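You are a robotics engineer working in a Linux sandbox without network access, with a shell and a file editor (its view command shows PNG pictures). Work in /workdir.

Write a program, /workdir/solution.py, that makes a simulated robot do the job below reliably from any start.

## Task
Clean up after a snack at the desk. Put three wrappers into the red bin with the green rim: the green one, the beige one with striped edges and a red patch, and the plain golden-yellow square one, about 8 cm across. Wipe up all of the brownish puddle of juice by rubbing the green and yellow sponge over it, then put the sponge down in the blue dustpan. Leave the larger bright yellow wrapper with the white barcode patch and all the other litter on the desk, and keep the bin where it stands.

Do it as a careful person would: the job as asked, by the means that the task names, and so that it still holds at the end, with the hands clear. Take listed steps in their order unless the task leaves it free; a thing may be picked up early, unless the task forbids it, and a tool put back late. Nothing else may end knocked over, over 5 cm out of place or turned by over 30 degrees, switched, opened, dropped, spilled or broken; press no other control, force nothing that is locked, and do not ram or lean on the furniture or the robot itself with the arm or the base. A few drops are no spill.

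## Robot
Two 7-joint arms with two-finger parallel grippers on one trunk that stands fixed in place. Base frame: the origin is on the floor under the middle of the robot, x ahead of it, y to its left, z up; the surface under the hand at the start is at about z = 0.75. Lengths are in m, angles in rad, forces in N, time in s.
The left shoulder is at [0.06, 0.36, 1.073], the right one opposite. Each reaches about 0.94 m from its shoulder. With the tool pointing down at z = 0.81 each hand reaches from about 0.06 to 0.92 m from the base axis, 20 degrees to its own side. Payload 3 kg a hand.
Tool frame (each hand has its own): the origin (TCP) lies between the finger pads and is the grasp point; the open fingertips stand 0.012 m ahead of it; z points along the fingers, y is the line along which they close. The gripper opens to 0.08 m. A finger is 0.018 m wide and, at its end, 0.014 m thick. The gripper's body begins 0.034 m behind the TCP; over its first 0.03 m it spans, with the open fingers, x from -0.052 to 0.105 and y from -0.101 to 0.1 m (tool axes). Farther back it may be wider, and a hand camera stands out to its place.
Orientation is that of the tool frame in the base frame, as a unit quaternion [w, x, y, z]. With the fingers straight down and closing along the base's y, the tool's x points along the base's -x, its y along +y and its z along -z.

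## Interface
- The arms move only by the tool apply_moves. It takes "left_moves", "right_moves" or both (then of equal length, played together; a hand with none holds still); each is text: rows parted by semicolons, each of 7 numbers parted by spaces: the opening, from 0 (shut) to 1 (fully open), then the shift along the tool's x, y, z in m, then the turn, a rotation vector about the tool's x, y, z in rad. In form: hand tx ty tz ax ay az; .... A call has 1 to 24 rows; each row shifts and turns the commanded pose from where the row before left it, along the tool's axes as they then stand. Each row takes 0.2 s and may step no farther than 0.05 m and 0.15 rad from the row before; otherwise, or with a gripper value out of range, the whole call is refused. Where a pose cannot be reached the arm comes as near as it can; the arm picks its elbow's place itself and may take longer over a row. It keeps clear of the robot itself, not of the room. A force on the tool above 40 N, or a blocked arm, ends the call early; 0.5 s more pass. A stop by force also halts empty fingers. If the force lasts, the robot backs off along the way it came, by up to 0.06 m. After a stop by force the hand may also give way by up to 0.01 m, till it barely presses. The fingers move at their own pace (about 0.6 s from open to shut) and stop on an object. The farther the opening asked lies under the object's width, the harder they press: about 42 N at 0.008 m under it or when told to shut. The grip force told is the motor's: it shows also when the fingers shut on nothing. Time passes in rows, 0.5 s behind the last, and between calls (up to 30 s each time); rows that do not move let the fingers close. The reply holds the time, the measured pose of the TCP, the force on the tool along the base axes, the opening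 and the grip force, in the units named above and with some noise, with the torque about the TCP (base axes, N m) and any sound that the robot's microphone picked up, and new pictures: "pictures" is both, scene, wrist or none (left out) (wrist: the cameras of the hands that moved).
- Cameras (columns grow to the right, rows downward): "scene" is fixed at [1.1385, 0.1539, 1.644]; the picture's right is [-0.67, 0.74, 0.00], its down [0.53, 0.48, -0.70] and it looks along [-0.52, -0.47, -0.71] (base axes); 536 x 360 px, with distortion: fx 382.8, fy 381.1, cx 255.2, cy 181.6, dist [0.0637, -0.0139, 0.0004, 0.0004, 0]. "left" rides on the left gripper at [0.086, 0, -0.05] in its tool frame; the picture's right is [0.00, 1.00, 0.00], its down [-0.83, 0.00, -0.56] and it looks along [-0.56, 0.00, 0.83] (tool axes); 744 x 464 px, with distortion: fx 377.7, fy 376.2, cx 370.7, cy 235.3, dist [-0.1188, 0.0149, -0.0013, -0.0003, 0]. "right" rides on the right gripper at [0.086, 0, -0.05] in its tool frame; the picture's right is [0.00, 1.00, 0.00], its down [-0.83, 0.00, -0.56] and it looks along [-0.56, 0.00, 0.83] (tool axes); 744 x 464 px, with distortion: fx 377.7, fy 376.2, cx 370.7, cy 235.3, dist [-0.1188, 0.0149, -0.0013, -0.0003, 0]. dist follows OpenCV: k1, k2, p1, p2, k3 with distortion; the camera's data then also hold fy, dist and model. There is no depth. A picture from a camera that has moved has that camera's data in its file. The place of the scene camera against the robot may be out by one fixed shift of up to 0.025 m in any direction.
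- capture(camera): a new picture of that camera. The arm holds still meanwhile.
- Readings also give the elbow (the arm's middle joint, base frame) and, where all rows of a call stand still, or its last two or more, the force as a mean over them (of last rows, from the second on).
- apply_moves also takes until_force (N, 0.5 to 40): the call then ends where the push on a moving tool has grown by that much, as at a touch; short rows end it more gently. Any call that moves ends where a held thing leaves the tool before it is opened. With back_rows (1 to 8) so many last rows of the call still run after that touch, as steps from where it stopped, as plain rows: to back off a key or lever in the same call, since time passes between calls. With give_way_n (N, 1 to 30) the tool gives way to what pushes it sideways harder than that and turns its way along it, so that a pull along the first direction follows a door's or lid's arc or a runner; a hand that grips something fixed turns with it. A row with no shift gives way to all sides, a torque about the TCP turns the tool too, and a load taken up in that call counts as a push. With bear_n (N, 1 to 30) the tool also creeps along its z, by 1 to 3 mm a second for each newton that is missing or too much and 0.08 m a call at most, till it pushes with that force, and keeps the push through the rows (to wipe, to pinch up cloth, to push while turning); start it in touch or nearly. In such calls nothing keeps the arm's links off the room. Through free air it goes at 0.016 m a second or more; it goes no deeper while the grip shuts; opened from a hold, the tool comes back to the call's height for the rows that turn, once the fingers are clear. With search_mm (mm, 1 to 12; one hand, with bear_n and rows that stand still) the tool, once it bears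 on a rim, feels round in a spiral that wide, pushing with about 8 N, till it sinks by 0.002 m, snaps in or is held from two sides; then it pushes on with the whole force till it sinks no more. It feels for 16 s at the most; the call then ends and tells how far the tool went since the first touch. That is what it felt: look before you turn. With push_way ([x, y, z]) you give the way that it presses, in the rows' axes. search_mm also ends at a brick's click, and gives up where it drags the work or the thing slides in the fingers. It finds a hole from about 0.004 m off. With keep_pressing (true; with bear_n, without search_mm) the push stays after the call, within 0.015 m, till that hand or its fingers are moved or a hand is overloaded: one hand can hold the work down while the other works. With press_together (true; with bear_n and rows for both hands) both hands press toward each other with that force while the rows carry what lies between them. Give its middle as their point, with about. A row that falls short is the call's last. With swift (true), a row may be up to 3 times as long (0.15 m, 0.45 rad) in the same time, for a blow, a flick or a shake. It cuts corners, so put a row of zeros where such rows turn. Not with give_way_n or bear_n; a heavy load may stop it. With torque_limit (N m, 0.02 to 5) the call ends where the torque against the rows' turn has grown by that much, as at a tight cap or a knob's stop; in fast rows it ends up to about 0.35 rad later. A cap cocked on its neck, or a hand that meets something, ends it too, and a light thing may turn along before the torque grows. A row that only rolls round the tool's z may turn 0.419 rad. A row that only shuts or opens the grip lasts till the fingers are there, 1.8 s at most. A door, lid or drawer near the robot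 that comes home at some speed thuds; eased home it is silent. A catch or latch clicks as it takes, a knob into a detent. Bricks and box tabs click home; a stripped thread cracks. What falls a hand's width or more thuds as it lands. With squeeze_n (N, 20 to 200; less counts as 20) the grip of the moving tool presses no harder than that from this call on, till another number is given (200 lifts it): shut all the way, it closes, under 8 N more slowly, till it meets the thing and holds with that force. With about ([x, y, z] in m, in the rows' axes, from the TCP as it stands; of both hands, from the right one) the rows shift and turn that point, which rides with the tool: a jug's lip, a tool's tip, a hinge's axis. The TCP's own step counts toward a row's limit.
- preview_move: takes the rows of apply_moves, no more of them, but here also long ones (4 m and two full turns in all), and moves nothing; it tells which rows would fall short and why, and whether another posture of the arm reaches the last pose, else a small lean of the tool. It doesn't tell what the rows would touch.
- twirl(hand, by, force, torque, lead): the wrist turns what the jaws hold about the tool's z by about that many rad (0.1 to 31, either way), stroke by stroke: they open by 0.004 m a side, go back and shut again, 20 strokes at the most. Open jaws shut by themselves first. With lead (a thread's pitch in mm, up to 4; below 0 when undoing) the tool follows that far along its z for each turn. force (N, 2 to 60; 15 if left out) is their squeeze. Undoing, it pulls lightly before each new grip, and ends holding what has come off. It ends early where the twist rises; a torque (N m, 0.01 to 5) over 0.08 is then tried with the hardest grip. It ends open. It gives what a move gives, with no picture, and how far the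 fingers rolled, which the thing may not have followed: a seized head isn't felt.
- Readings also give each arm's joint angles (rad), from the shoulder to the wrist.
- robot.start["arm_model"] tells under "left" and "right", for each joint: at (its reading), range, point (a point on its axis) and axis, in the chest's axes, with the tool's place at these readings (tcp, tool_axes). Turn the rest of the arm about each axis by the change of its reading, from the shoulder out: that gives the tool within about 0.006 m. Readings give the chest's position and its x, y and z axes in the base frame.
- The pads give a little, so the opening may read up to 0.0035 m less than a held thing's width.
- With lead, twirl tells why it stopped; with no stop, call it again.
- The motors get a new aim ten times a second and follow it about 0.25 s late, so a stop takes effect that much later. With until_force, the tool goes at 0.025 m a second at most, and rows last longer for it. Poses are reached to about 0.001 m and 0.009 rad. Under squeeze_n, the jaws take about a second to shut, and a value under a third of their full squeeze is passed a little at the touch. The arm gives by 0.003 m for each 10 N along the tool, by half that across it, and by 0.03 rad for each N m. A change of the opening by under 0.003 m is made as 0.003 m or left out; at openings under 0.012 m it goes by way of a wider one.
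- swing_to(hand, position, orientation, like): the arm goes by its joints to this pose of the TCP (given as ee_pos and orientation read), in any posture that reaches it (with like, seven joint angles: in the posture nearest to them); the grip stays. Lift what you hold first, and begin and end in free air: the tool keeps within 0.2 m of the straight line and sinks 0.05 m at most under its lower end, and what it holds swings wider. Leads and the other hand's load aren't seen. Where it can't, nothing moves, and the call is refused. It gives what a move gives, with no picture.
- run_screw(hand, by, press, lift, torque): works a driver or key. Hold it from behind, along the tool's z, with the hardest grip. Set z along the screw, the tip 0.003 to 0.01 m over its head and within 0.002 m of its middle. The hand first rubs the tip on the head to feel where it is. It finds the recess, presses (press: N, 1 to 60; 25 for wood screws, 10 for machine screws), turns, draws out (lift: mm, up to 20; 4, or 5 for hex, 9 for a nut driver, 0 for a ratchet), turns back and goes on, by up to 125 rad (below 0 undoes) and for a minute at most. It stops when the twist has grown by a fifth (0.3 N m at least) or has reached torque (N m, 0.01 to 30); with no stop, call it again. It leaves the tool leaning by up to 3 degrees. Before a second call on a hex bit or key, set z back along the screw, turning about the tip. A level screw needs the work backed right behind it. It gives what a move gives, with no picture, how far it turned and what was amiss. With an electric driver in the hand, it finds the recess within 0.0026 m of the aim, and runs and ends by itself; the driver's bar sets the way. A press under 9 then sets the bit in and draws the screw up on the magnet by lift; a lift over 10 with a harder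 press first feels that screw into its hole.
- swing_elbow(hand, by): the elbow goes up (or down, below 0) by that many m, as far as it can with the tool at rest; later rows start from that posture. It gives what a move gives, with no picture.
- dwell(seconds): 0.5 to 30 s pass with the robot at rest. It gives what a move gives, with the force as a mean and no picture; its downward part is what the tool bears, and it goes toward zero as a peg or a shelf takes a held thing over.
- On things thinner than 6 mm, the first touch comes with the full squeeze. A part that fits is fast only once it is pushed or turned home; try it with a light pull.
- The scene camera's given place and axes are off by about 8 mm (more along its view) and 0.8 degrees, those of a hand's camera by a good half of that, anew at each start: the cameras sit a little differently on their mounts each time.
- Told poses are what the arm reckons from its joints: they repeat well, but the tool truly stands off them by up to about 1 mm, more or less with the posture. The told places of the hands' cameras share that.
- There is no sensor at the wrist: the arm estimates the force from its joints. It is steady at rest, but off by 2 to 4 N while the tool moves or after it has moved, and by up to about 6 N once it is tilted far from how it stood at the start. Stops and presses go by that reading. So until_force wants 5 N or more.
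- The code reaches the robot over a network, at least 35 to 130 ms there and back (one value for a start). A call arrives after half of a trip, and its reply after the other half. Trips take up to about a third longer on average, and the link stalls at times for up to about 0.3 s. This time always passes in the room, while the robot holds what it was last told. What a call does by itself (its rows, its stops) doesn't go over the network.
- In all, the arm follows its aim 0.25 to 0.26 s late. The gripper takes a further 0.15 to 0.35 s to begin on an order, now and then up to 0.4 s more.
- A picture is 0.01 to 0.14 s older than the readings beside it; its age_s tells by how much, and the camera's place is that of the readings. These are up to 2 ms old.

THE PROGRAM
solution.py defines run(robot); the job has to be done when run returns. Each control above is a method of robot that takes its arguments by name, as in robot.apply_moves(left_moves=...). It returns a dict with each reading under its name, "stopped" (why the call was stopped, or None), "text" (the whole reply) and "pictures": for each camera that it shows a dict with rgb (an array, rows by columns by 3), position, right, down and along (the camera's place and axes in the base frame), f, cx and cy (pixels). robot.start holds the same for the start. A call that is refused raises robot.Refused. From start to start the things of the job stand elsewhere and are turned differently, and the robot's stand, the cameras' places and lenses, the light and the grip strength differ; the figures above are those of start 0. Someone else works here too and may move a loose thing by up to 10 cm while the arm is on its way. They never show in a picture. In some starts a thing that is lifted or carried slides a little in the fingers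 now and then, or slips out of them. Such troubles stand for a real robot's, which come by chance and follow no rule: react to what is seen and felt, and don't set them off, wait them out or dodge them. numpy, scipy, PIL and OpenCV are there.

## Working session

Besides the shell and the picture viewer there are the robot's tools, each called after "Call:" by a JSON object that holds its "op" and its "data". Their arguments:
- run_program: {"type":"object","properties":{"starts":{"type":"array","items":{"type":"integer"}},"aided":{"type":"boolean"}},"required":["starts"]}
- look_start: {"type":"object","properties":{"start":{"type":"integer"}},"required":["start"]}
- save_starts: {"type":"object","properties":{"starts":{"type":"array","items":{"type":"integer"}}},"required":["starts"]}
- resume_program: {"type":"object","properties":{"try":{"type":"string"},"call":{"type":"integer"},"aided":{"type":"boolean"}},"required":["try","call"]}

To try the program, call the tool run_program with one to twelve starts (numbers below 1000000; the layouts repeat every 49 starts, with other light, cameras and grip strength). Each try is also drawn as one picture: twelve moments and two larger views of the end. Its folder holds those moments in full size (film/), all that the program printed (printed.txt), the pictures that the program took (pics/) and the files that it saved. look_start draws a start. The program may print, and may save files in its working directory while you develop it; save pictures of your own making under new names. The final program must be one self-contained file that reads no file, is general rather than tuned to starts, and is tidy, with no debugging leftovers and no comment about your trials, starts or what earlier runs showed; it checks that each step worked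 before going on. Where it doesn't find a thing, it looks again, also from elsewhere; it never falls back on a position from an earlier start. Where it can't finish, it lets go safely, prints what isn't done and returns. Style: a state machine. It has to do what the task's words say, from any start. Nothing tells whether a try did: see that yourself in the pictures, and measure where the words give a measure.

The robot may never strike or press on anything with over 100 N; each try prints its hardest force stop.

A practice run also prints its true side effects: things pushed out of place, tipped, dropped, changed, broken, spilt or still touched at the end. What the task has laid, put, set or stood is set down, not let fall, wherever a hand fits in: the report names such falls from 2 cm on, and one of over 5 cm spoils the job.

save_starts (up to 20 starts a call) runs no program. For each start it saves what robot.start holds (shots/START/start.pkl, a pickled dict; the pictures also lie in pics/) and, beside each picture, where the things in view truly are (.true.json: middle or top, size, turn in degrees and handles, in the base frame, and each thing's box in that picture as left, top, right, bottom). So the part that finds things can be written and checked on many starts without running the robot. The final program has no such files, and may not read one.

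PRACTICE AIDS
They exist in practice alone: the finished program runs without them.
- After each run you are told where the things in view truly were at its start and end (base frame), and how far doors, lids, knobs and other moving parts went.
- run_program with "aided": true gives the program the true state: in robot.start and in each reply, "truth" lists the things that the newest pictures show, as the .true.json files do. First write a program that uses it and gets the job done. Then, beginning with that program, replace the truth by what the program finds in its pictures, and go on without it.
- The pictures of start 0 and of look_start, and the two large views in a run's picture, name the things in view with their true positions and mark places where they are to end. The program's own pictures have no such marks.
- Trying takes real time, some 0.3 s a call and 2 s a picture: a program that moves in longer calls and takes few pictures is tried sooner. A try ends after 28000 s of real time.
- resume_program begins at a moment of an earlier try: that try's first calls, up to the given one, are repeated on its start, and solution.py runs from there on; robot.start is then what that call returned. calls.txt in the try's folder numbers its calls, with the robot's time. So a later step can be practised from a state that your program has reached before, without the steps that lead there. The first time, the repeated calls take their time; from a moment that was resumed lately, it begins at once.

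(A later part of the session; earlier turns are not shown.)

```bash
cd /workdir; cat dev/p3_kin.py dev/p4_plan.py
```

```text
# --------------------------------------------------------------------------------- kinematics

@dataclass
class Postures:
    """A batch of joint angles, with where they put the joints and the tool."""
    angles: np.ndarray
    joints: np.ndarray
    axes: np.ndarray
    position: np.ndarray
    rotation: np.ndarray


class Kinematics:
    LEAST_ELBOW_BEND = 0.62
    MOST_FOREARM_ROLL = 1.2
    JOINT_MARGIN = 0.06

    def __init__(self, start, side):
        model = start["arm_model"][side]
        chest, frame = np.array(start["chest position"]), np.array(start["chest axes"])
        self.rest = np.array(model["at"])
        self.low, self.high = np.array(model["range"]).T
        self.low, self.high = self.low + self.JOINT_MARGIN, self.high - self.JOINT_MARGIN
        self.low[3] = self.LEAST_ELBOW_BEND
        self.low[4], self.high[4] = -self.MOST_FOREARM_ROLL, self.MOST_FOREARM_ROLL
        self.points = chest + np.array(model["point"]) @ frame
        self.axes = np.array(model["axis"]) @ frame
        self.axes /= np.linalg.norm(self.axes, axis=1, keepdims=True)
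        self.tcp = chest + np.array(model["tcp"]) @ frame
        self.tool = (np.array(model["tool_axes"]) @ frame).T
        self.shoulder = self.points[0]
        self.sense = np.sign(self.axes[0, 2])

    def yaw_at(self, position, roll):
        """About the yaw that the hand has at this place with its last joint at `roll`."""
        return bearing(position - self.shoulder) - self.sense * roll

    def forward(self, angles):
        angles = np.atleast_2d(angles)
        rotation, shift = np.tile(np.eye(3), (len(angles), 1, 1)), np.zeros((len(angles), 3))
        joints, axes = [], []
        for point, axis, angle in zip(self.points, self.axes, (angles - self.rest).T):
            joints.append(rotation @ point + shift)
            axes.append(rotation @ axis)
            rotation = rotation @ turned(angle[:, None] * axis)
            shift = joints[-1] - rotation @ point
        return Postures(angles, np.stack(joints, 1), np.stack(axes, 1),
                        rotation @ self.tcp + shift, rotation @ self.tool)

    def solve(self, pose):
        """Elbow-up postures for a batch of poses, and by how much each falls short."""
        position, rotation = pose[:, :3], tool_axes(pose)
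        aim = bearing(wrist_of(pose) - self.shoulder)
        far = np.clip((level_distance(position, self.shoulder) - 0.35) / 0.45, 0, 1)
        angles = np.stack([self.sense * aim, 0.9 * far, 0 * far, 2.6 - 1.5 * far, 0 * far,
                           0.5 + 0.5 * far, self.sense * (aim - pose[:, 3])], axis=1)
        for _ in range(12):
            now = self.forward(np.clip(angles, self.low, self.high))
            twist = Rotation.from_matrix(rotation @ now.rotation.transpose(0, 2, 1)).as_rotvec()
            error = np.hstack([position - now.position, 0.3 * twist])
            columns = np.concatenate([np.cross(now.axes, now.position[:, None] - now.joints),
                                      0.3 * now.axes], axis=2)
            for _ in range(2):
                normal = columns.transpose(0, 2, 1) @ columns + 1e-4 * np.eye(6)
                step = (columns @ np.linalg.solve(normal, error[..., None]))[..., 0]
                stuck = (((now.angles <= self.low) & (step < 0))
                         | ((now.angles >= self.high) & (step > 0)))
                columns = columns * ~stuck[..., None]
            angles = now.angles + step / np.maximum(1, np.abs(step).max(axis=1)[:, None] / 0.35)
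        return now, np.linalg.norm(error, axis=1)

    def wrist_bend(self, pose):
        """The wrist's bend within the upright plane through the shoulder, below 0 if backwards."""
        aim = bearing(pose[:, :3] - self.shoulder)
        ahead = (pose[:, 4:] * heading(aim)[:, :2]).sum(axis=1)
        return self.solve(poses(pose[:, :3], aim, ahead))[0].angles[:, 5]


def wrist_of(pose):
    return pose[:, :3] - WRIST_BEHIND_TCP * tool_axes(pose)[:, :, 2]


def hand_boxes(opening):
    """The fingers, then the hand, its camera and the wrist, as boxes in the tool frame."""
    tips, knuckles = opening / 2 + 0.014, opening / 2 + 0.028
    return np.array([
        [[-0.009, -tips, -0.012], [0.009, tips, FINGERTIP]],
        [[-0.010, -knuckles, -0.034], [0.010, knuckles, -0.012]],
        [[-0.021, -0.104, -0.060], [0.021, 0.104, -0.034]],
        [[-0.030, -0.104, -0.125], [0.030, 0.104, -0.060]],
        [[-0.056, -0.018, -0.092], [-0.020, 0.018, -0.046]],
        [[0.020, -0.016, -0.100], [0.110, 0.016, -0.049]],
        [[-0.042, 0.000, -0.160], [0.042, 0.100, -0.100]],
        [[-0.046, -0.046, -0.290], [0.046, 0.046, -0.100]]])


@dataclass
class Load:
    """What a hand holds, as a box in the tool frame that may be dented by `give`."""
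    name: str
    centre: np.ndarray
    axes: np.ndarray
    half: np.ndarray
    give: float

    def outline(self):
        half = self.half + 0.006 - self.give
        return self.centre + corners(-half, half) @ self.axes.T

    def clearance(self, pose, points):
        rotation = tool_axes(pose)
        return box_clearance(pose[:, :3] + rotation @ self.centre, rotation @ self.axes,
                             [[-self.half, self.half]], points)


def near(points, places, margin):
    inside = (points > places.min(axis=0) - margin) & (points < places.max(axis=0) + margin)
    return points[inside.all(axis=1)].astype(np.float32)


def box_clearance(position, rotation, boxes, points):
    """For each frame, the least distance from its boxes to the points, negative inside a box."""
    least = np.full(len(position), 1.0)
    boxes = np.asarray(boxes, np.float32)
    for at in range(0, len(position), 40):
        part = slice(at, at + 40)
        outline = np.einsum("nij,kj->nki", rotation[part], corners(boxes[:, 0].min(axis=0),
                                                                   boxes[:, 1].max(axis=0)))
        close = near(points, (position[part, None] + outline).reshape(-1, 3), 0.06)
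        offsets = (close - position[part, None].astype(np.float32)).transpose(0, 2, 1)
        local = rotation[part].transpose(0, 2, 1).astype(np.float32) @ offsets
        for low, high in boxes[..., None]:
            gap = np.maximum(low - local, local - high)
            outside = np.square(np.maximum(gap, 0)).sum(axis=1).min(axis=1, initial=1.0)
            inside = gap.max(axis=1).min(axis=1, initial=0.0)
            least[part] = np.minimum(least[part], np.sqrt(outside) + inside)
    return least


def segment_clearance(start, end, points):
    """For each segment, its least distance to the points."""
    points = near(points, np.vstack([start, end]), 0.12)
    direction = end - start
    squared = (direction * direction).sum(axis=1, keepdims=True)
    reach = direction @ points.T - (direction * start).sum(axis=1, keepdims=True)
    share = np.clip(reach / squared, 0, 1)
    squares = distance.cdist(start, points, "sqeuclidean") - share * (2 * reach - share * squared)
    return np.sqrt(np.maximum(squares.min(axis=1, initial=1.0), 0))


def hand_clearance(pose, opening, points):
    """For each pose, the least distance from the hand to the points and its body to the desk."""
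    boxes, rotation = hand_boxes(opening), tool_axes(pose)
    heights = (rotation[:, None, None, 2] * boxes[2:]).min(axis=2).sum(axis=2).min(axis=1)
    return np.minimum(box_clearance(pose[:, :3], rotation, boxes, points),
                      pose[:, 2] + heights - DESK)


def link_clearance(postures, points):
    """For each posture, the least distance from the forearm and the wrist to the points."""
    elbow, wrist, side = postures.joints[:, 3], postures.joints[:, 5], postures.axes[:, 5]
    column = postures.position - WRIST_BEHIND_TCP * postures.rotation[:, :, 2]
    capsules = [(wrist, column, 0.058), (wrist, wrist + 0.085 * side, 0.050),
                (wrist, elbow, 0.055), (wrist + 0.085 * side, elbow + 0.02 * side, 0.045)]
    return np.min([segment_clearance(start, end, points) - radius
                   for start, end, radius in capsules], axis=0)


# ----------------------------------------------------------------------------------- planning

UNFIT = 100.0
LEAST_CLEARANCE = 0.003
PASSING_CLEARANCE = 0.010
HOP = 0.025
SPONGE_GRIP_DEPTH = 0.006


class Trouble(Exception):
    """A step did not work out."""


class OutOfReach(Trouble):
    """The arm has no clear pose or way to where it should go."""


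@dataclass
class Plan:
    pose: np.ndarray
    cost: float
    values: dict


def fit_pose(plan):
    if plan.cost >= UNFIT:
        raise OutOfReach("no pose is both clear and in reach")
    return plan.pose


def placed(points, thing):
    """Points of a thing's own frame in the base frame; heights stay as they are."""
    return points @ turned(UP * thing.yaw).T + at_height(thing.centre, 0.0)


def surface_points(name, thing):
    """Points on the outside of a thing that the arms have to keep off."""
    if name == "bin":
        wall = [(0.073 + 0.13 * h, DESK + h) for h in np.arange(0.02, 0.17, 0.024)]
        rim = [(BIN_RIM, BIN_TOP - 0.026), (BIN_RIM - 0.002, BIN_TOP - 0.007),
               (BIN_RIM - 0.012, BIN_TOP), (BIN_MOUTH, BIN_TOP - 0.007)]
        return np.vstack([ring(thing.centre, radius, z) for radius, z in wall + rim])
    if name == "tumbler":
        wall = [(0.06, z) for z in np.arange(DESK + 0.04, CAP_HEIGHT + 0.01, 0.028)]
        return np.vstack([ring(thing.centre, radius, z, 0.02)
                          for radius, z in wall + [(0.035, CAP_HEIGHT + 0.04)]])
    if name == "rail":
        profile = [(0, -0.07), (0, -0.035), *np.linspace((0, 0), (0.12, 0.22), 7)]
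        bars = [chain((x, -0.6, z), (x, 0.6, z), spacing=0.02) for x, z in profile]
        return placed(np.vstack(bars) + RAIL_TOP * UP, thing)
    if name == "dustpan":
        (x, y), walls = PAN_HALF, []
        for top in (DESK + PAN_WALL, DESK + PAN_WALL / 2):
            walls.append(chain((-x, -y, DESK), (x - 0.028, -y, top), (x, -y, top), (x, y, top),
                               (x - 0.028, y, top), (-x, y, DESK)))
        top = DESK + PAN_WALL - 0.003
        handle = [chain((x, side, top), (x + PAN_HANDLE, side, top)) for side in (-0.008, 0.008)]
        return placed(np.vstack(walls + handle), thing)
    if name == "sponge":
        x, y, top = thing.half * [1, 1, 2] + DESK * UP
        return placed(chain((x, y, top), (-x, y, top), (-x, -y, top), (x, -y, top), (x, y, top)),
                      thing)
    if name == "large wrapper":
        edge = CHART[thing.mask & ~shrunk(thing.mask, CELL)][::4]
        return np.column_stack([edge, np.full(len(edge), DESK + 0.012)])
    return np.zeros((0, 3))


def obstacles(scene, but=None):
    return np.vstack([np.zeros((0, 3))] + [surface_points(name, thing)
                                           for name, thing in scene.things.items() if name != but])


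def crowding(clearance, margin):
    """The cost of coming nearer to something than the margin."""
    return 3 * np.maximum(1 - clearance / margin, 0) ** 2


def unfit(excess):
    """A prohibitive cost wherever a bound is exceeded, sloping back towards that bound."""
    return np.where(excess > 0, UNFIT * (1 + 10 * excess), 0)


def covers(mask, places):
    cells = np.round((places[..., :2] - CHART_ORIGIN) / CELL).astype(int)
    cells = np.clip(cells, 0, np.array(mask.shape) - 1)
    return mask[cells[..., 0], cells[..., 1]]


def strain(arm, postures, shortfall):
    """The cost of joints near their limits, of poses out of reach and of a wrist that may flip.

    A wrist that is nearly straight may flip when the hand leans out of the arm's plane.
    """
    angles, kinematics = postures.angles, arm.kinematics
    slack = np.minimum(angles - kinematics.low, kinematics.high - angles)
    across = heading(bearing(postures.joints[:, 5] - kinematics.shoulder) + np.pi / 2)
    sideways = (postures.rotation[:, :, 2] * across).sum(axis=1)
    return (0.2 * crowding(slack, 0.3).sum(axis=1) + unfit(shortfall - 0.0015)
            + 60 * np.maximum(0.45 - angles[:, 5], 0) * sideways ** 2)


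@dataclass
class Berth:
    """The room that a hand wants from the points, also when it is `hop` higher."""
    points: np.ndarray
    margin: float
    opening: float = FULL_OPENING
    load: Load = None
    hop: float = 0.0

    def clearance(self, pose, postures=None):
        least = hand_clearance(pose, self.opening, self.points)
        if self.hop:
            above = hand_clearance(raised(pose, self.hop), self.opening, self.points)
            least = np.minimum(least, above)
        if self.load is not None:
            least = np.minimum(least, self.load.clearance(pose, self.points) + self.load.give)
        if postures is not None:
            least = np.minimum(least, link_clearance(postures, self.points))
        return least


def travelling(arm, scene, margin):
    """The berth of a hand as it is now, with whatever it holds."""
    return Berth(obstacles(scene, but=arm.load and arm.load.name), margin, arm.opening, arm.load)


def headroom(arm, scene):
    """How far, up to a little over a hop, the hand can rise without nearing what is above it."""
    rises, points = np.linspace(0, HOP + 0.005, 7), obstacles(scene, but="sponge")
    pose = np.array([raised(arm.pose, rise) for rise in rises])
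    clearance = hand_clearance(pose, arm.opening, points[points[:, 2] > arm.pose[2] + 0.02])
    clear = clearance >= min(clearance[0] - 0.001, LEAST_CLEARANCE)
    return rises[np.logical_and.accumulate(clear)].max()


def best_pose(arm, place, describe, berth, **ranges):
    """Searches the hand's yaw and the named ranges for the cheapest clear pose in reach.

    `describe(yaw, **values)` gives the poses and what they cost for the purpose at hand.
    """
    low, high = np.array([(arm.kinematics.low[6], arm.kinematics.high[6]), *ranges.values()]).T
    scale = (high - low) * np.r_[0.4, np.ones(len(ranges))]
    tried = RANDOM.uniform(low, high, (1500, len(low)))
    tried[::2, 1:] = (tried[::2, 1:] + (low + high)[1:]) / 3
    for spread in (0.12, 0.07, 0.04, 0.02, 0.0):
        values = dict(zip(ranges, tried[:, 1:].T))
        pose, cost = describe(arm.kinematics.yaw_at(place, tried[:, 0]), **values)
        postures, shortfall = arm.kinematics.solve(pose)
        clearance = berth.clearance(pose, postures)
        cost = (cost + crowding(clearance, berth.margin) + unfit(LEAST_CLEARANCE - clearance)
                + strain(arm, postures, shortfall) + 0.12 * np.abs(pose[:, 3] - arm.pose[3]))
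        elite = np.argsort(cost)[:20]
        offspring = np.tile(tried[elite], (15, 1))
        offspring += RANDOM.normal(0, spread, offspring.shape) * scale
        tried = np.clip(np.vstack([tried[elite], offspring]), low, high)
    best = elite[0]
    return Plan(pose[best], cost[best], {name: value[best] for name, value in values.items()})


def spans(start, end):
    """How far apart two poses are, with turns counted by how far they swing the hand's body."""
    return np.linalg.norm((end - start) * [1, 1, 1, 0.11, 0.2, 0.2], axis=-1)


def detours(start, goal):
    """Poses beside and above the straight way."""
    offsets = [-0.12, -0.05, 0, 0.05, 0.12]
    share, turn, x, y, rise = combinations([0, 0.5, 1], [0, 1], offsets, offsets,
                                           [0.0, 0.06, 0.09, 0.16, 0.28])
    turn = np.where(share == 0.5, turn, share)
    vias = start + np.column_stack([share] * 3 + [turn] * 3) * (goal - start)
    top = max(start[2], goal[2])
    vias[:, :2] += np.column_stack([x, y])
    vias[:, 2] = np.where(rise > 0, top + rise - 0.06, vias[:, 2])
    bottom, ceiling = min(start[2], goal[2]) - 0.001, max(1.2, top) + 0.001
    return np.unique(vias[(vias[:, 2] > bottom) & (vias[:, 2] < ceiling)], axis=0)


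def route(arm, goal, berth):
    """The poses to pass on the way to the goal: straight there, or by one point aside or above."""
    start, ends = arm.pose, np.array([arm.pose, goal])
    postures, end_shortfall = arm.kinematics.solve(ends)
    end_clearance = berth.clearance(ends, postures)

    def judge(vias, samples, with_links):
        """The cost of each way, and by how much it comes nearer to things than it need."""
        share = np.linspace(0, 1, samples)[:, None]
        pose = np.concatenate([start + share * (vias[:, None] - start),
                               goal + share * (vias[:, None] - goal)], axis=1).reshape(-1, 6)
        postures = None
        shortfall = np.linalg.norm(wrist_of(pose) - arm.kinematics.shoulder, axis=1) - WRIST_RANGE
        if with_links:
            postures, shortfall = arm.kinematics.solve(pose)
        clearance = berth.clearance(pose, postures)
        # Near a tight end the way may be as tight as that end.
        eased = np.min(end_clearance - 0.002
                       + 0.12 * np.maximum(spans(pose[:, None], ends) - 0.02, 0), axis=1)
        faults = (unfit(np.minimum(eased, PASSING_CLEARANCE) - clearance)
                  + unfit(shortfall - max(0.003, end_shortfall[0] + 0.001)))
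        crowded = crowding(clearance, berth.margin).reshape(len(vias), 2, samples)
        lengths = np.stack([spans(start, vias), spans(vias, goal)], axis=1)
        climb = np.maximum(vias[:, 2] - ends[:, 2].max(), 0) * (berth.load is not None)
        cost = ((lengths * (1 + 3 * crowded.mean(axis=2))).sum(axis=1) + 3 * climb
                + 0.2 * crowded.max(axis=(1, 2)) + faults.reshape(len(vias), -1).max(axis=1))
        return cost, np.max(np.minimum(eased, berth.margin) - clearance)

    cost, encroachment = judge(ends.mean(axis=0)[None], 24, True)
    if cost[0] < UNFIT and encroachment <= 0:
        return [goal]
    vias = detours(start, goal)
    for batch in np.split(np.argsort(judge(vias, 7, False)[0]), [25, 75, 150])[:3]:
        cost, _ = judge(vias[batch], 24, True)
        if cost.min() < UNFIT:
            return [vias[batch[cost.argmin()]], goal]
    raise OutOfReach("there is no clear way for the arm")


def plan_look(arm, scene, target, reach, slant=CAMERA_SLANT, tilt=0.0, swerve=0.0):
    """A pose that shows the target `slant` off the fingers' line, `tilt` off the vertical."""
    berth = travelling(arm, scene, 0.05)
    tall = berth.points[berth.points[:, 2] > target[2] + 0.07]

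    def describe(yaw, ahead, aside, further):
        pose = poses(target, yaw, ahead, aside)
        sight = np.array([-np.sin(slant), 0, np.cos(slant)])
        pose = carrying(pose, CAMERA_PLACE + sight * (reach * further)[:, None], target)
        eye = pose[:, :3] + tool_axes(pose) @ CAMERA_PLACE
        off = np.arccos(np.clip((eye[:, 2] - target[2]) / (reach * further), -1, 1))
        facing = yaw - bearing(target - arm.kinematics.shoulder) - swerve
        hidden = crowding(segment_clearance(eye, target + 0 * eye, tall), 0.06)
        return pose, (2 * (off - tilt) ** 2 + aside ** 2 + 0.5 * facing ** 2
                      + 4 * (further - 1) ** 2 + hidden)

    return best_pose(arm, target, describe, berth,
                     ahead=(-0.5, 0.6), aside=(-0.4, 0.4), further=(0.8, 1.3))


def plan_hover(arm, scene, pose):
    """A pose a hand's width over this one."""
    def describe(yaw, x, y, z):
        hover = pose + np.column_stack([x, y, z, np.zeros((len(x), 3))])
        return hover, (x ** 2 + y ** 2 + (z - 0.11) ** 2) / 0.06 ** 2

    return best_pose(arm, pose[:3], describe, travelling(arm, scene, 0.03),
                     x=(-0.07, 0.07), y=(-0.07, 0.07), z=(0.08, 0.14))


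def plan_pinch(arm, scene, wrapper):
    """Both fingertips on the desk, on either side of the wrapper or on top of it."""
    inner = shrunk(wrapper.mask, 0.012)
    footing = scene.bare | grown(wrapper.mask, 0.016)

    def describe(yaw, lean, ahead, aside):
        spot = at_height(wrapper.centre, DESK + 0.002) + along(yaw, ahead, aside)
        tips = spot + along(yaw, 0.0, np.array([[-0.06], [-0.045], [0.045], [0.06]]))
        pose = carrying(poses(spot, yaw, lean), [0, 0, FINGERTIP],
                        spot + 0.008 * np.abs(lean)[:, None] * UP)
        return pose, ((lean / 0.35) ** 2 + (ahead / 0.022) ** 2 + (aside / 0.014) ** 2
                      + 0.4 * (~covers(footing, tips)).sum(axis=0) + 5 * ~covers(inner, spot))

    return best_pose(arm, wrapper.centre, describe, Berth(obstacles(scene), 0.025, hop=HOP),
                     lean=(-0.52, 0.52), ahead=(-0.04, 0.04), aside=(-0.03, 0.03))


def plan_drop(arm, scene, held_at):
    """The fingers in the bin's mouth, as low as the hand's body allows."""
    mouth = scene.things["bin"].centre

    def describe(yaw, ahead, aside, x, y, z):
        place = mouth + np.column_stack([x, y, z])
        pose = carrying(poses(mouth, yaw, ahead, aside), held_at, place)
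        return pose, ((ahead ** 2 + aside ** 2) / 0.6 ** 2 + (x ** 2 + y ** 2) / 0.018 ** 2
                      + 25 * (pose[:, 2] - mouth[2] + 0.02))

    return best_pose(arm, mouth, describe, Berth(obstacles(scene), 0.018),
                     ahead=(-0.9, 0.9), aside=(-0.4, 0.4), x=(-0.03, 0.03), y=(-0.03, 0.03),
                     z=(-0.046, 0.04))


@dataclass
class SpongeGrip:
    """The hand leans by `lean` over the level sponge, whose middle is `offset` ahead of the TCP."""
    half: np.ndarray
    lean: float
    offset: float

    def pose(self, place, yaw, tilt=0.0, roll=0.0):
        """The hand's pose when the sponge rests on the level of `place`, its middle over it."""
        height = (2 * self.half[2] - SPONGE_GRIP_DEPTH + self.half[0] * np.abs(tilt)
                  - self.offset * tilt + self.half[1] * np.abs(roll) + 0 * yaw)
        return poses(place - along(yaw, self.offset) + UP * height[..., None], yaw,
                     self.lean + tilt, roll)

    def awkwardness(self):
        return (self.lean / 0.4) ** 2 + (self.offset / 0.022) ** 2

    def load(self):
        axes = tool_axes(poses(UP, 0.0, self.lean)).T
        centre = axes @ [self.offset, 0, SPONGE_GRIP_DEPTH - self.half[2]]
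        return Load("sponge", centre, axes, self.half, give=0.0)


GRIP_LEANS = np.linspace(-0.48, 0.48, 7)
GRIP_OFFSETS = (-0.026, 0.026)


def plan_sponge_grip(arm, scene, sponge, stows):
    """The fingers across the sponge's width; `stows` tell how each of the leans suits the pan."""
    stow_costs = [min(stow.cost, 20) for stow in stows]
    stow_offsets = [stow.values["offset"] for stow in stows]

    def describe(yaw, lean, offset, roll):
        skew = wrapped(yaw - sponge.yaw, np.pi)
        grip = SpongeGrip(sponge.half, lean, offset)
        position = grip.pose(at_height(sponge.centre, DESK), yaw - skew)[:, :3]
        shift = offset - np.interp(lean, GRIP_LEANS, stow_offsets)
        return poses(position, yaw, lean, roll), (
            np.interp(lean, GRIP_LEANS, stow_costs) - min(stow_costs) + (shift / 0.015) ** 2
            + (skew / 0.2) ** 2 + (roll / 0.15) ** 2 + unfit(np.abs(skew) - 0.36))

    berth = Berth(obstacles(scene, but="sponge"), 0.02, hop=HOP)
    return best_pose(arm, sponge.centre, describe, berth,
                     lean=GRIP_LEANS[[0, -1]], offset=GRIP_OFFSETS, roll=(-0.25, 0.25))


def pan_overhang(pan, centre, yaw, half):
    """How far a box with this middle and yaw reaches past the dustpan's walls or its lip."""
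    inside = np.abs((centre - pan.centre) @ turned(UP * pan.yaw))[..., :2]
    cosine, sine = np.abs(np.cos(yaw - pan.yaw)), np.abs(np.sin(yaw - pan.yaw))
    extent = np.stack([half[0] * cosine + half[1] * sine, half[0] * sine + half[1] * cosine], -1)
    return (inside + extent - PAN_HALF).max(axis=-1)


def plan_stow(arm, scene, half, lean, offsets):
    """The sponge on the dustpan's floor, gripped at this lean and within this range of offsets."""
    pan = scene.things["dustpan"]
    berth = Berth(obstacles(scene, but="sponge"), 0.012, 2 * half[1] + 0.012, hop=HOP)
    overhead = berth.points[berth.points[:, 2] > DESK + PAN_WALL + 0.002]

    def describe(yaw, x, y, tilt, roll, offset):
        held = SpongeGrip(half, lean, offset)
        place = placed(np.column_stack([x, y, 0 * x + DESK + PAN_FLOOR]), pan)
        overhang = pan_overhang(pan, place, yaw, half)
        shaft = box_clearance(place, turned(UP * yaw[:, None]),
                              [[-half, half + 0.1 * UP]], overhead)
        return held.pose(place, yaw, tilt, roll), (
            held.awkwardness() + (x ** 2 + y ** 2) / 0.035 ** 2 + (tilt / 0.15) ** 2
            + (roll / 0.12) ** 2 + crowding(-overhang, 0.016) + unfit(overhang + 0.002)
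            + 0.2 * crowding(shaft, 0.012))

    return best_pose(arm, pan.centre, describe, berth, x=(-0.036, 0.036), y=(-0.05, 0.05),
                     tilt=(-0.25, 0.25), roll=(-0.15, 0.15), offset=offsets)


def wiping_radii(stain, yaw, half):
    """The radii of the oval on which the sponge's middle has to go to cover all of a stain."""
    cells = CHART[stain.mask][::5] - stain.centre[:2].astype(np.float32)
    extent = np.stack([np.abs(heading(yaw + turn)[..., :2] @ cells.T).max(axis=-1)
                       for turn in (0, np.pi / 2)], axis=-1)
    return np.maximum(extent + 0.022 - half[:2], 0.018)


def plan_wipe(arm, scene, stain, grip):
    """The sponge on the middle of the stain, turned so that its rounds keep off other things.

    The wrist must not be bent backwards, or it creeps over into a flip during the rounds.
    """
    points = obstacles(scene, but="sponge")
    middle = at_height(stain.centre, DESK)

    def describe(yaw):
        radii = wiping_radii(stain, yaw, grip.half)
        swept = np.min([grip.load().clearance(
            grip.pose(middle + along(yaw, *(radii * heading(angle)[:2]).T), yaw), points)
            for angle in np.arange(8) * np.pi / 4], axis=0)
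        pose = grip.pose(middle, yaw)
        return pose, (crowding(swept, 0.04) + 20 * radii.max(axis=1)
                      + (np.minimum(arm.kinematics.wrist_bend(pose), 0) / 0.06) ** 2)

    return best_pose(arm, middle, describe, Berth(points, 0.05, arm.opening))


def plan_set_aside(arm, scene, taker, grip):
    """The load on bare desk, where the arm that is to take it next reaches well."""
    room = ndimage.distance_transform_edt(scene.bare_now()) * CELL
    berth = Berth(obstacles(scene, but=arm.load.name), 0.05, hop=HOP)
    here, shoulder = arm.pose[:3], taker.kinematics.shoulder

    def describe(yaw, x, y):
        spot = at_height(here, DESK) + np.column_stack([x, y, 0 * x])
        pose = grip.pose(spot, yaw) if grip else poses(spot + 0.025 * UP, yaw)
        askew = wrapped(yaw - bearing(spot - shoulder), np.pi)
        return pose, (2 * np.hypot(x, y) + crowding(covers(room, spot), 0.07) + askew ** 2
                      + unfit(0.02 - covers(room, spot))
                      + (np.maximum(level_distance(spot, shoulder) - 0.6, 0) / 0.1) ** 2)

    return best_pose(arm, here, describe, berth, x=(-0.45, 0.45), y=(-0.45, 0.45))
```

```bash
cd /workdir; cat dev/p5_arm.py dev/p6_job.py
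```

```text
# ------------------------------------------------------------------------------------- motion

MOST_ROWS = 24


class Arm:
    """One arm with its hand: where it is, what it holds, and its moves."""

    def __init__(self, robot, side):
        self.robot, self.side, self.reading = robot, side, robot.start
        self.kinematics = Kinematics(robot.start, side)
        self.opening = FULL_OPENING
        self.load = None
        shoulder = self.kinematics.shoulder
        self.rest = poses([shoulder[0] + 0.32, 1.2 * shoulder[1], DESK + 0.45], 0.0)

    def read(self, name):
        return np.array(self.reading[f"{self.side}_{name}"], float)

    @property
    def rotation(self):
        return Rotation.from_quat(np.roll(self.read("orientation"), -1)).as_matrix()

    @property
    def pose(self):
        position, fingers = self.read("ee_pos"), self.rotation[:, 2]
        lean = fingers[:2] / np.sinc(np.arccos(min(-fingers[2], 1.0)) / np.pi)
        upright = tool_axes(np.r_[position, 0.0, lean])
        about = self.kinematics.yaw_at(position, self.read("joint angles")[6])
        yaw = about + wrapped(np.arctan2(upright[:, 0] @ self.rotation[:, 1],
                                         upright[:, 1] @ self.rotation[:, 1]) - about)
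        return np.r_[position, yaw, lean]

    def flipped(self):
        """Whether the wrist has turned over, which leaves its joints little room."""
        return abs(self.read("joint angles")[4]) > np.pi / 2

    def presses(self, force):
        """Whether the fingers press this hard; a lower reading is taken again at rest."""
        if self.read("grasp_force") < force:
            self.play([self.pose] * 3)
        return self.read("grasp_force") >= force

    def holds(self):
        """Whether something keeps the fingers from closing as far as they were told."""
        if self.opening > 0:
            return self.presses(1.5)
        return self.read("gripper_width") > 0.0003

    def play(self, path, **options):
        """Runs one row for each pose of the path; returns why it was stopped, if it was."""
        position, rotation, rows = self.read("ee_pos"), self.rotation, []
        for pose, axes in zip(path, tool_axes(np.asarray(path))):
            row = [self.opening / FULL_OPENING, *rotation.T @ (pose[:3] - position),
                   *Rotation.from_matrix(rotation.T @ axes).as_rotvec()]
            rows.append(" ".join(f"{value:.5f}" for value in row))
            position, rotation = pose[:3], axes
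        moves = {f"{self.side}_moves": "; ".join(rows)}
        self.reading = self.robot.apply_moves(**moves, pictures="none", **options)
        return self.reading["stopped"]

    def steps_to(self, goal, step):
        change = goal - self.pose
        count = max(np.linalg.norm(change[:3]) / step,
                    (abs(change[3]) + np.linalg.norm(change[4:])) / 0.13)
        return np.linspace(self.pose, goal, int(count) + 2)[1:]

    def follow(self, path):
        """Plays a path, and makes sure that nothing was in its way and the load is still there."""
        stopped = self.play(path) or ""
        slipped = "left the tool" in stopped
        # One layer of foil is too thin to show in the opening.
        if self.load is not None and not self.holds() and (slipped or self.opening > 0):
            name, self.load = self.load.name, None
            raise Trouble(f"the {name} slipped out")
        if stopped and not slipped:
            raise Trouble(f"the arm was stopped: {stopped}")

    def move(self, goal, step):
        """Goes straight to a pose in rows of this length."""
        misses = 0
        while misses < 3:
            path = self.steps_to(goal, step)
            self.follow(path[:MOST_ROWS])
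            if spans(self.pose, goal) < 0.006:
                return
            misses += len(path) <= MOST_ROWS or spans(self.pose, path[MOST_ROWS - 1]) > 0.02
        raise OutOfReach("the arm fell short")

    def hop(self, height):
        self.move(raised(self.pose, height), 0.015)

    def travel(self, goal, berth):
        for pose in route(self, goal, berth):
            tight = berth.clearance(np.linspace(self.pose, pose, 20)).min() < 0.025
            self.move(pose, 0.02 if tight else 0.035)

    def unflip(self):
        """Leans the hand out, aside and upright again, which rolls a flipped wrist back."""
        pose, side = self.pose, np.sign(self.read("joint angles")[4])
        aim = bearing(pose[:3] - self.kinematics.shoulder)
        for ahead, aside, height in ((0.55, 0.1, 0.08), (0.45, 0.45, 0.08), (0.1, 0.5, 0.08),
                                     (0.0, 0.3, 0.13)):
            lean = along(aim, ahead, side * aside)[:2]
            self.move(np.r_[pose[:2], DESK + height, pose[3], lean], 0.02)

    def touch_down(self, expected, beyond, force=5):
        """Sinks till it feels resistance, `beyond` the pose at most; returns how far over it."""
        heights = np.r_[np.arange(0.1, 0.004, -0.005), np.arange(0.003, -beyond - 0.001, -0.0015)]
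        for _ in range(3):
            path = [raised(expected, h) for h in heights if expected[2] + h < self.pose[2] - 0.0005]
            stopped = path and self.play(path[:MOST_ROWS], until_force=force)
            if not stopped or self.pose[2] < expected[2] + 0.003:
                break
        return self.pose[2] - expected[2]

    def set_fingers(self, opening, **options):
        self.opening = opening
        for _ in range(3):
            before = self.read("gripper_width")
            stopped = self.play([self.pose] * 2, **options)
            width = self.read("gripper_width")
            if not stopped and min(abs(width - before), abs(width - opening)) < 0.005:
                break

    def let_go(self, opening=FULL_OPENING):
        self.load = None
        self.set_fingers(opening)

    def picture(self):
        return self.robot.capture(camera=self.side)["pictures"][self.side]


# ---------------------------------------------------------------------------------------- job

# The colours by which each wrapper shows in the bin.
WRAPPERS = {"green wrapper": [GREEN], "beige wrapper": [BEIGE, TEAL, PALE],
            "golden wrapper": [YELLOW, BROWN]}
JOBS = {**{name: f"the {name} is not in the bin" for name in WRAPPERS},
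        "puddle": "the puddle is not wiped up", "sponge": "the sponge is not in the dustpan"}
# The places to search, as x, y and how far off the vertical to look at them.
SEARCH_PLACES = [(0.50, -0.10, 0.0), (0.90, 0.00, 0.5), (0.80, -0.55, 0.3),
                 (0.70, 0.25, 0.2), (0.40, -0.50, 0.0), (0.35, 0.15, 0.0)]
SIDES = (0.0, 0.6, -0.6)
SLANT_PAST_WRAPPER = 0.29
SLANT_PAST_SPONGE = 0.21
FIRM_GRIP = 5.5
MOST_SETBACKS = 6


class State(Enum):
    START = auto()
    SURVEY = auto()
    CHOOSE = auto()
    PINCH_WRAPPER = auto()
    DISCARD_WRAPPER = auto()
    CHECK_BIN = auto()
    TAKE_SPONGE = auto()
    WIPE = auto()
    CHECK_PUDDLE = auto()
    STOW_SPONGE = auto()
    CHECK_DUSTPAN = auto()
    SET_ASIDE = auto()
    RECOVER = auto()
    FINISH = auto()
    DONE = auto()


class Cleanup:
    """The state machine. Each state is the method of its name, which returns the next state."""

    def __init__(self, robot):
        self.robot = robot
        self.arms = [Arm(robot, "right"), Arm(robot, "left")]
        self.arm = self.taker = self.arms[1]
        self.scene = Scene()
        self.job, self.done, self.setbacks = None, set(), Counter()
        self.last_places = {}
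        self.in_bin, self.in_bin_before = None, {}
        self.grip = self.stain = None

    def run(self):
        state = State.START
        while state is not State.DONE:
            try:
                state = getattr(self, state.name.lower())()
            except (Trouble, self.robot.Refused) as trouble:
                print(f"{state.name}: {trouble}")
                self.setbacks[self.job] += 1
                state = self.after_trouble(state, trouble)
        for job, complaint in JOBS.items():
            if job not in self.done:
                print(f"Not done: {complaint}.")

    def after_trouble(self, state, trouble):
        if self.setbacks[self.job] > 2 * MOST_SETBACKS:
            return State.DONE if state is State.FINISH else State.FINISH
        stuck = isinstance(trouble, OutOfReach) and self.arm.load is not None
        return State.SET_ASIDE if stuck and state is not State.SET_ASIDE else State.RECOVER

    # Choosing an arm and moving it.

    def other(self, arm):
        return self.arms[arm is self.arms[0]]

    def nearer_arm(self, place):
        return min(self.arms, key=lambda arm: level_distance(place, arm.kinematics.shoulder))

    def best_arm(self, planner, preferred):
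        """The preferred arm with its plan, unless the other arm's plan is much better."""
        plan = planner(preferred)
        if plan.cost > 4:
            alternative = planner(self.other(preferred))
            if alternative.cost + 4 < plan.cost:
                return self.other(preferred), alternative
        return preferred, plan

    def travel(self, pose):
        """Goes to a pose; where that fails, once more with the wrist righted or from higher up."""
        arm, berth = self.arm, travelling(self.arm, self.scene, 0.03)
        try:
            arm.travel(pose, berth)
        except OutOfReach:
            if arm.flipped():
                arm.unflip()
            else:
                arm.travel(fit_pose(plan_hover(arm, self.scene, arm.pose)), berth)
            arm.travel(pose, berth)

    def use(self, arm):
        """Only one arm is out over the desk at a time."""
        if arm is not self.arm:
            self.travel(self.arm.rest)
            self.arm = arm

    def go(self, plan, above=0.0):
        self.travel(raised(fit_pose(plan), above))

    def carry_to(self, plan):
        """Brings the load from above to a hop over the planned pose."""
        self.go(plan_hover(self.arm, self.scene, fit_pose(plan)))
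        self.go(plan, above=HOP)

    # Looking.

    def look(self):
        arm = self.arm
        width = float(arm.read("gripper_width"))
        return self.scene.take_in(arm.side, arm.picture(), width, arm.load)

    def look_at(self, place, reach, side=0.0, **how):
        """Looks at a place, after each setback from another side."""
        load = self.arm.load
        if load is not None:
            how["slant"] = SLANT_PAST_SPONGE if load.name == "sponge" else SLANT_PAST_WRAPPER
        elif level_distance(place, self.arm.kinematics.shoulder) > 0.95:
            self.use(self.nearer_arm(place))
        swerve = side + SIDES[self.setbacks[self.job] % len(SIDES)]
        self.go(plan_look(self.arm, self.scene, place, reach, swerve=swerve, **how))
        return self.look()

    def forget(self, name, place=None):
        thing = self.scene.things.pop(name, None)
        if place is not None or thing is not None:
            self.last_places[name] = at_height(thing.centre if place is None else place, DESK)

    def search(self, name):
        """The thing as last seen. If it is not known, looks where it was, then everywhere."""
        views = [(np.array([x, y, DESK]), 0.5, 0.0, tilt) for x, y, tilt in SEARCH_PLACES]
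        if name in self.last_places:
            views[:0] = [(self.last_places[name], 0.36, side, 0.0) for side in (0.0, -0.8)]
        for place, reach, side, tilt in views:
            if name not in self.scene.things:
                with suppress(OutOfReach):
                    self.look_at(place, reach, side, tilt=tilt)
        return self.scene.things.get(name)

    def find(self, name):
        if self.search(name) is None:
            raise Trouble(f"the {name} is nowhere to be seen")
        return self.scene.things[name]

    def inspect(self, name, reach):
        """A fresh, close sighting of a thing."""
        for side in SIDES:
            if name not in self.last_places:
                self.find(name)
            self.forget(name)
            _, seen = self.look_at(self.last_places[name], reach, side)
            if name in seen and seen[name].whole:
                break
        return self.find(name)

    def confirm(self, name, reach):
        """Looks past the load whether a thing still stands where it was seen."""
        for side, more in zip(SIDES, (0.0, 0.08, 0.12)):
            if name in self.look_at(self.find(name).centre, reach + more, side)[1]:
                return
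        raise OutOfReach(f"the {name} cannot be seen past the {self.arm.load.name}")

    def strays(self):
        """The wrappers that were thought to be in the bin and have been seen on the desk since."""
        return self.done & WRAPPERS.keys() & self.scene.things.keys()

    def look_into_bin(self, side=0.0):
        view, _ = self.look_at(at_height(self.find("bin").centre, DESK + 0.12), 0.36, side)
        return bin_contents(view, self.find("bin").centre)

    # Handling.

    def approach(self, name, planner):
        """Hovers over a thing till a last look shows it where it was thought to be."""
        for _ in range(4):
            thing = self.find(name)
            arm, plan = self.best_arm(lambda arm: planner(arm, thing), self.taker)
            if plan.cost >= UNFIT:
                self.forget(name)
                raise Trouble(f"the {name} is out of reach")
            self.use(arm)
            self.go(plan_hover(arm, self.scene, plan.pose))
            self.forget(name)
            _, seen = self.look()
            if name in seen and level_distance(seen[name].centre, thing.centre) < 0.03:
                plan = planner(arm, seen[name])
                self.go(plan, above=HOP)
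                return seen[name], plan
        raise Trouble(f"the {name} does not stay in sight")

    def lift(self, load):
        self.forget(load.name)
        if not self.arm.holds():
            raise Trouble(f"the fingers missed the {load.name}")
        self.arm.load = load
        self.arm.hop(HOP)

    def put_down(self, plan, opening):
        """Lowers the load till it rests, lets go and leaves it."""
        self.carry_to(plan)
        if self.arm.touch_down(plan.pose, beyond=0.003) > 0.015:
            raise Trouble(f"the {self.arm.load.name} met something on its way down")
        self.forget(self.arm.load.name, self.arm.pose)
        self.arm.let_go(opening)
        self.arm.hop(HOP + 0.003)
        self.arm.opening = FULL_OPENING

    # The states.

    def start(self):
        """Reads the first pictures and makes room for the right arm."""
        for arm in self.arms:
            self.scene.take_in(arm.side, self.robot.start["pictures"][arm.side], FULL_OPENING)
        self.use(self.arms[0])
        return State.SURVEY

    def survey(self):
        """Looks at the bin and at what stands around and behind it."""
        self.look_at(self.find("bin").centre + 0.15 * heading(0.3), 0.5, tilt=0.7)
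        if self.in_bin is None:
            self.in_bin = self.look_into_bin()
        self.search("dustpan")
        return State.CHOOSE

    def choose(self):
        """Takes the first job that is still open."""
        load = self.arm.load
        if self.stain is None and load is None:
            self.done -= self.strays()
        waiting = [job for job in JOBS
                   if job not in self.done and self.setbacks[job] < MOST_SETBACKS]
        if not waiting:
            return State.FINISH if load is None else State.SET_ASIDE
        self.job = waiting[0]
        if load is None:
            return State.PINCH_WRAPPER if self.job in WRAPPERS else State.TAKE_SPONGE
        if load.name in WRAPPERS:
            return State.DISCARD_WRAPPER if load.name == self.job else State.SET_ASIDE
        return State.WIPE if self.job == "puddle" else State.STOW_SPONGE

    def pinch_wrapper(self):
        """Presses both fingertips on the desk and gathers the wrapper between them."""
        if self.search(self.job) is None:
            return State.CHECK_BIN
        self.taker = self.nearer_arm(self.find("bin").centre)
        wrapper, plan = self.approach(self.job,
                                      lambda arm, thing: plan_pinch(arm, self.scene, thing))
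        if self.arm.touch_down(plan.pose, beyond=0.012) > 0.012:
            raise Trouble("the fingers met something on their way down")
        self.arm.set_fingers(0.0, bear_n=4, squeeze_n=20)
        if self.arm.read("gripper_width") > 0.012:
            raise Trouble("the fingers shut on something thick")
        middle = self.arm.rotation.T @ (wrapper.centre - self.arm.pose[:3])
        self.lift(Load(self.job, 0.7 * middle + [0, 0, 0.018], np.eye(3),
                       np.array([0.05, 0.04, 0.022]), give=0.012))
        return State.DISCARD_WRAPPER

    def discard_wrapper(self):
        """Lets the wrapper go inside the bin's mouth."""
        self.confirm("bin", 0.24)
        plan = plan_drop(self.arm, self.scene, self.arm.load.centre)
        self.go(plan, above=0.08)
        if self.arm.touch_down(plan.pose, beyond=0.0, force=12) > 0.01:
            raise Trouble("the hand met something over the bin")
        self.last_places[self.job] = at_height(plan.pose, DESK)
        self.arm.let_go()
        self.arm.hop(0.06)
        return State.CHECK_BIN

    def check_bin(self):
        """The wrapper is in the bin if its colours show there or more of the floor is covered."""
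        before = self.in_bin_before.setdefault(self.job, self.in_bin)
        for side in SIDES:
            contents = self.look_into_bin(side)
            if self.job in self.scene.things:
                raise Trouble(f"the {self.job} lies beside the bin")
            gain = contents - before
            covered = side == 0 and gain[RED] + gain[UNSEEN] < -0.0006
            if covered or gain[WRAPPERS[self.job]].sum() > 0.0001:
                self.in_bin = contents
                self.done.add(self.job)
                return State.CHOOSE
        raise Trouble(f"the {self.job} does not show in the bin")

    def take_sponge(self):
        """Grips the sponge in a way that will also let it be laid into the dustpan."""
        pan = self.inspect("dustpan", 0.38)
        if self.job == "puddle" and self.stain is None:
            self.inspect("puddle", 0.36)
            if self.strays():
                return State.CHOOSE
        half = self.find("sponge").half
        self.taker = self.nearer_arm(pan.centre)
        stows = [plan_stow(self.taker, self.scene, half, lean, GRIP_OFFSETS) for lean in GRIP_LEANS]
        sponge, plan = self.approach(
            "sponge", lambda arm, thing: plan_sponge_grip(arm, self.scene, thing, stows))
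        if self.arm.touch_down(plan.pose, beyond=0.0) > 0.005:
            raise Trouble("the fingers met something on their way down")
        self.arm.set_fingers(1.05 * sponge.half[1], squeeze_n=200)
        self.grip = SpongeGrip(sponge.half, plan.values["lean"], plan.values["offset"])
        self.lift(self.grip.load())
        if self.setbacks[self.job] < 2 and not self.arm.presses(FIRM_GRIP):
            self.arm.touch_down(plan.pose, beyond=0.0)
            self.arm.let_go()
            raise Trouble("the sponge is badly gripped")
        return State.CHOOSE

    def wipe(self):
        """Rubs in ovals with the sponge a little squashed, the fingertips clear of the desk."""
        stain = self.stain = self.find("puddle")
        plan = plan_wipe(self.arm, self.scene, stain, self.grip)
        self.carry_to(plan)
        squash = 0.005 if self.setbacks[self.job] else 0.003
        if self.arm.touch_down(plan.pose, beyond=squash, force=12) > 0.012:
            raise Trouble("the sponge met something on its way down")
        yaw, angles = plan.pose[3], np.linspace(0, 4 * np.pi, MOST_ROWS + 1)[1:]
        radii = wiping_radii(stain, yaw, self.grip.half)
        middle = raised(plan.pose, max(self.arm.pose[2] - plan.pose[2] - 0.002, -squash))
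        for way in (1, -1, 1, -1):
            path = np.tile(middle, (MOST_ROWS, 1))
            path[:, :3] += along(yaw, radii[0] * np.cos(angles), way * radii[1] * np.sin(angles))
            self.arm.follow(path)
        self.arm.hop(HOP)
        return State.CHECK_PUDDLE

    def check_puddle(self):
        """Whatever film is left where the puddle was becomes the stain to wipe next."""
        stain = self.stain
        film, unseen = np.zeros_like(stain.mask), stain.mask
        for side in SIDES:
            view, _ = self.look_at(at_height(CHART[unseen].mean(axis=0), DESK), 0.19, side)
            more_film, hidden = juice_left(view, self.scene.desk_chart(view), stain)
            film, unseen = film | more_film, unseen & hidden
            if unseen.sum() < 0.1 * stain.mask.sum():
                break
        else:
            raise Trouble("the puddle's place cannot be seen")
        if film.any():
            middle = at_height(CHART[film].mean(axis=0), DESK)
            self.scene.things["puddle"] = Sighting(middle, 0.0, mask=film)
            raise Trouble("some juice is left")
        self.forget("puddle")
        self.done.add("puddle")
        return State.CHOOSE

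    def stow_sponge(self):
        """Sets the sponge down on the dustpan's floor."""
        if self.arm is not self.taker:
            return State.SET_ASIDE
        self.confirm("dustpan", 0.3)
        half, lean, offset = self.grip.half, self.grip.lean, self.grip.offset
        self.put_down(plan_stow(self.arm, self.scene, half, lean, (offset, offset)),
                      2 * half[1] + 0.012)
        return State.CHECK_DUSTPAN

    def check_dustpan(self):
        sponge = self.inspect("sponge", 0.34)
        if pan_overhang(self.find("dustpan"), sponge.centre, sponge.yaw, sponge.half) > 0.012:
            raise Trouble("the sponge is not within the dustpan")
        self.done.add("sponge")
        return State.CHOOSE

    def set_aside(self):
        """Lays the load on bare desk, to be taken anew by the arm that suits the next step."""
        self.setbacks[self.job] += 1
        grip = self.grip if self.arm.load.name == "sponge" else None
        self.put_down(plan_set_aside(self.arm, self.scene, self.taker, grip), FULL_OPENING)
        return State.SURVEY

    def recover(self):
        """Backs off upwards. A hand that has no load, or has lost it, opens and looks about."""
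        if self.arm.load is None:
            self.arm.let_go()
        with suppress(OutOfReach):
            self.arm.hop(headroom(self.arm, self.scene))
        return State.SURVEY if self.arm.load is None else State.CHOOSE

    def finish(self):
        """Leaves the hands empty and clear of the desk."""
        if self.arm.load is not None:
            with suppress(Trouble):
                self.set_aside()
            self.arm.let_go()
        self.travel(self.arm.rest)
        return State.DONE


def run(robot):
    Cleanup(robot).run()
```

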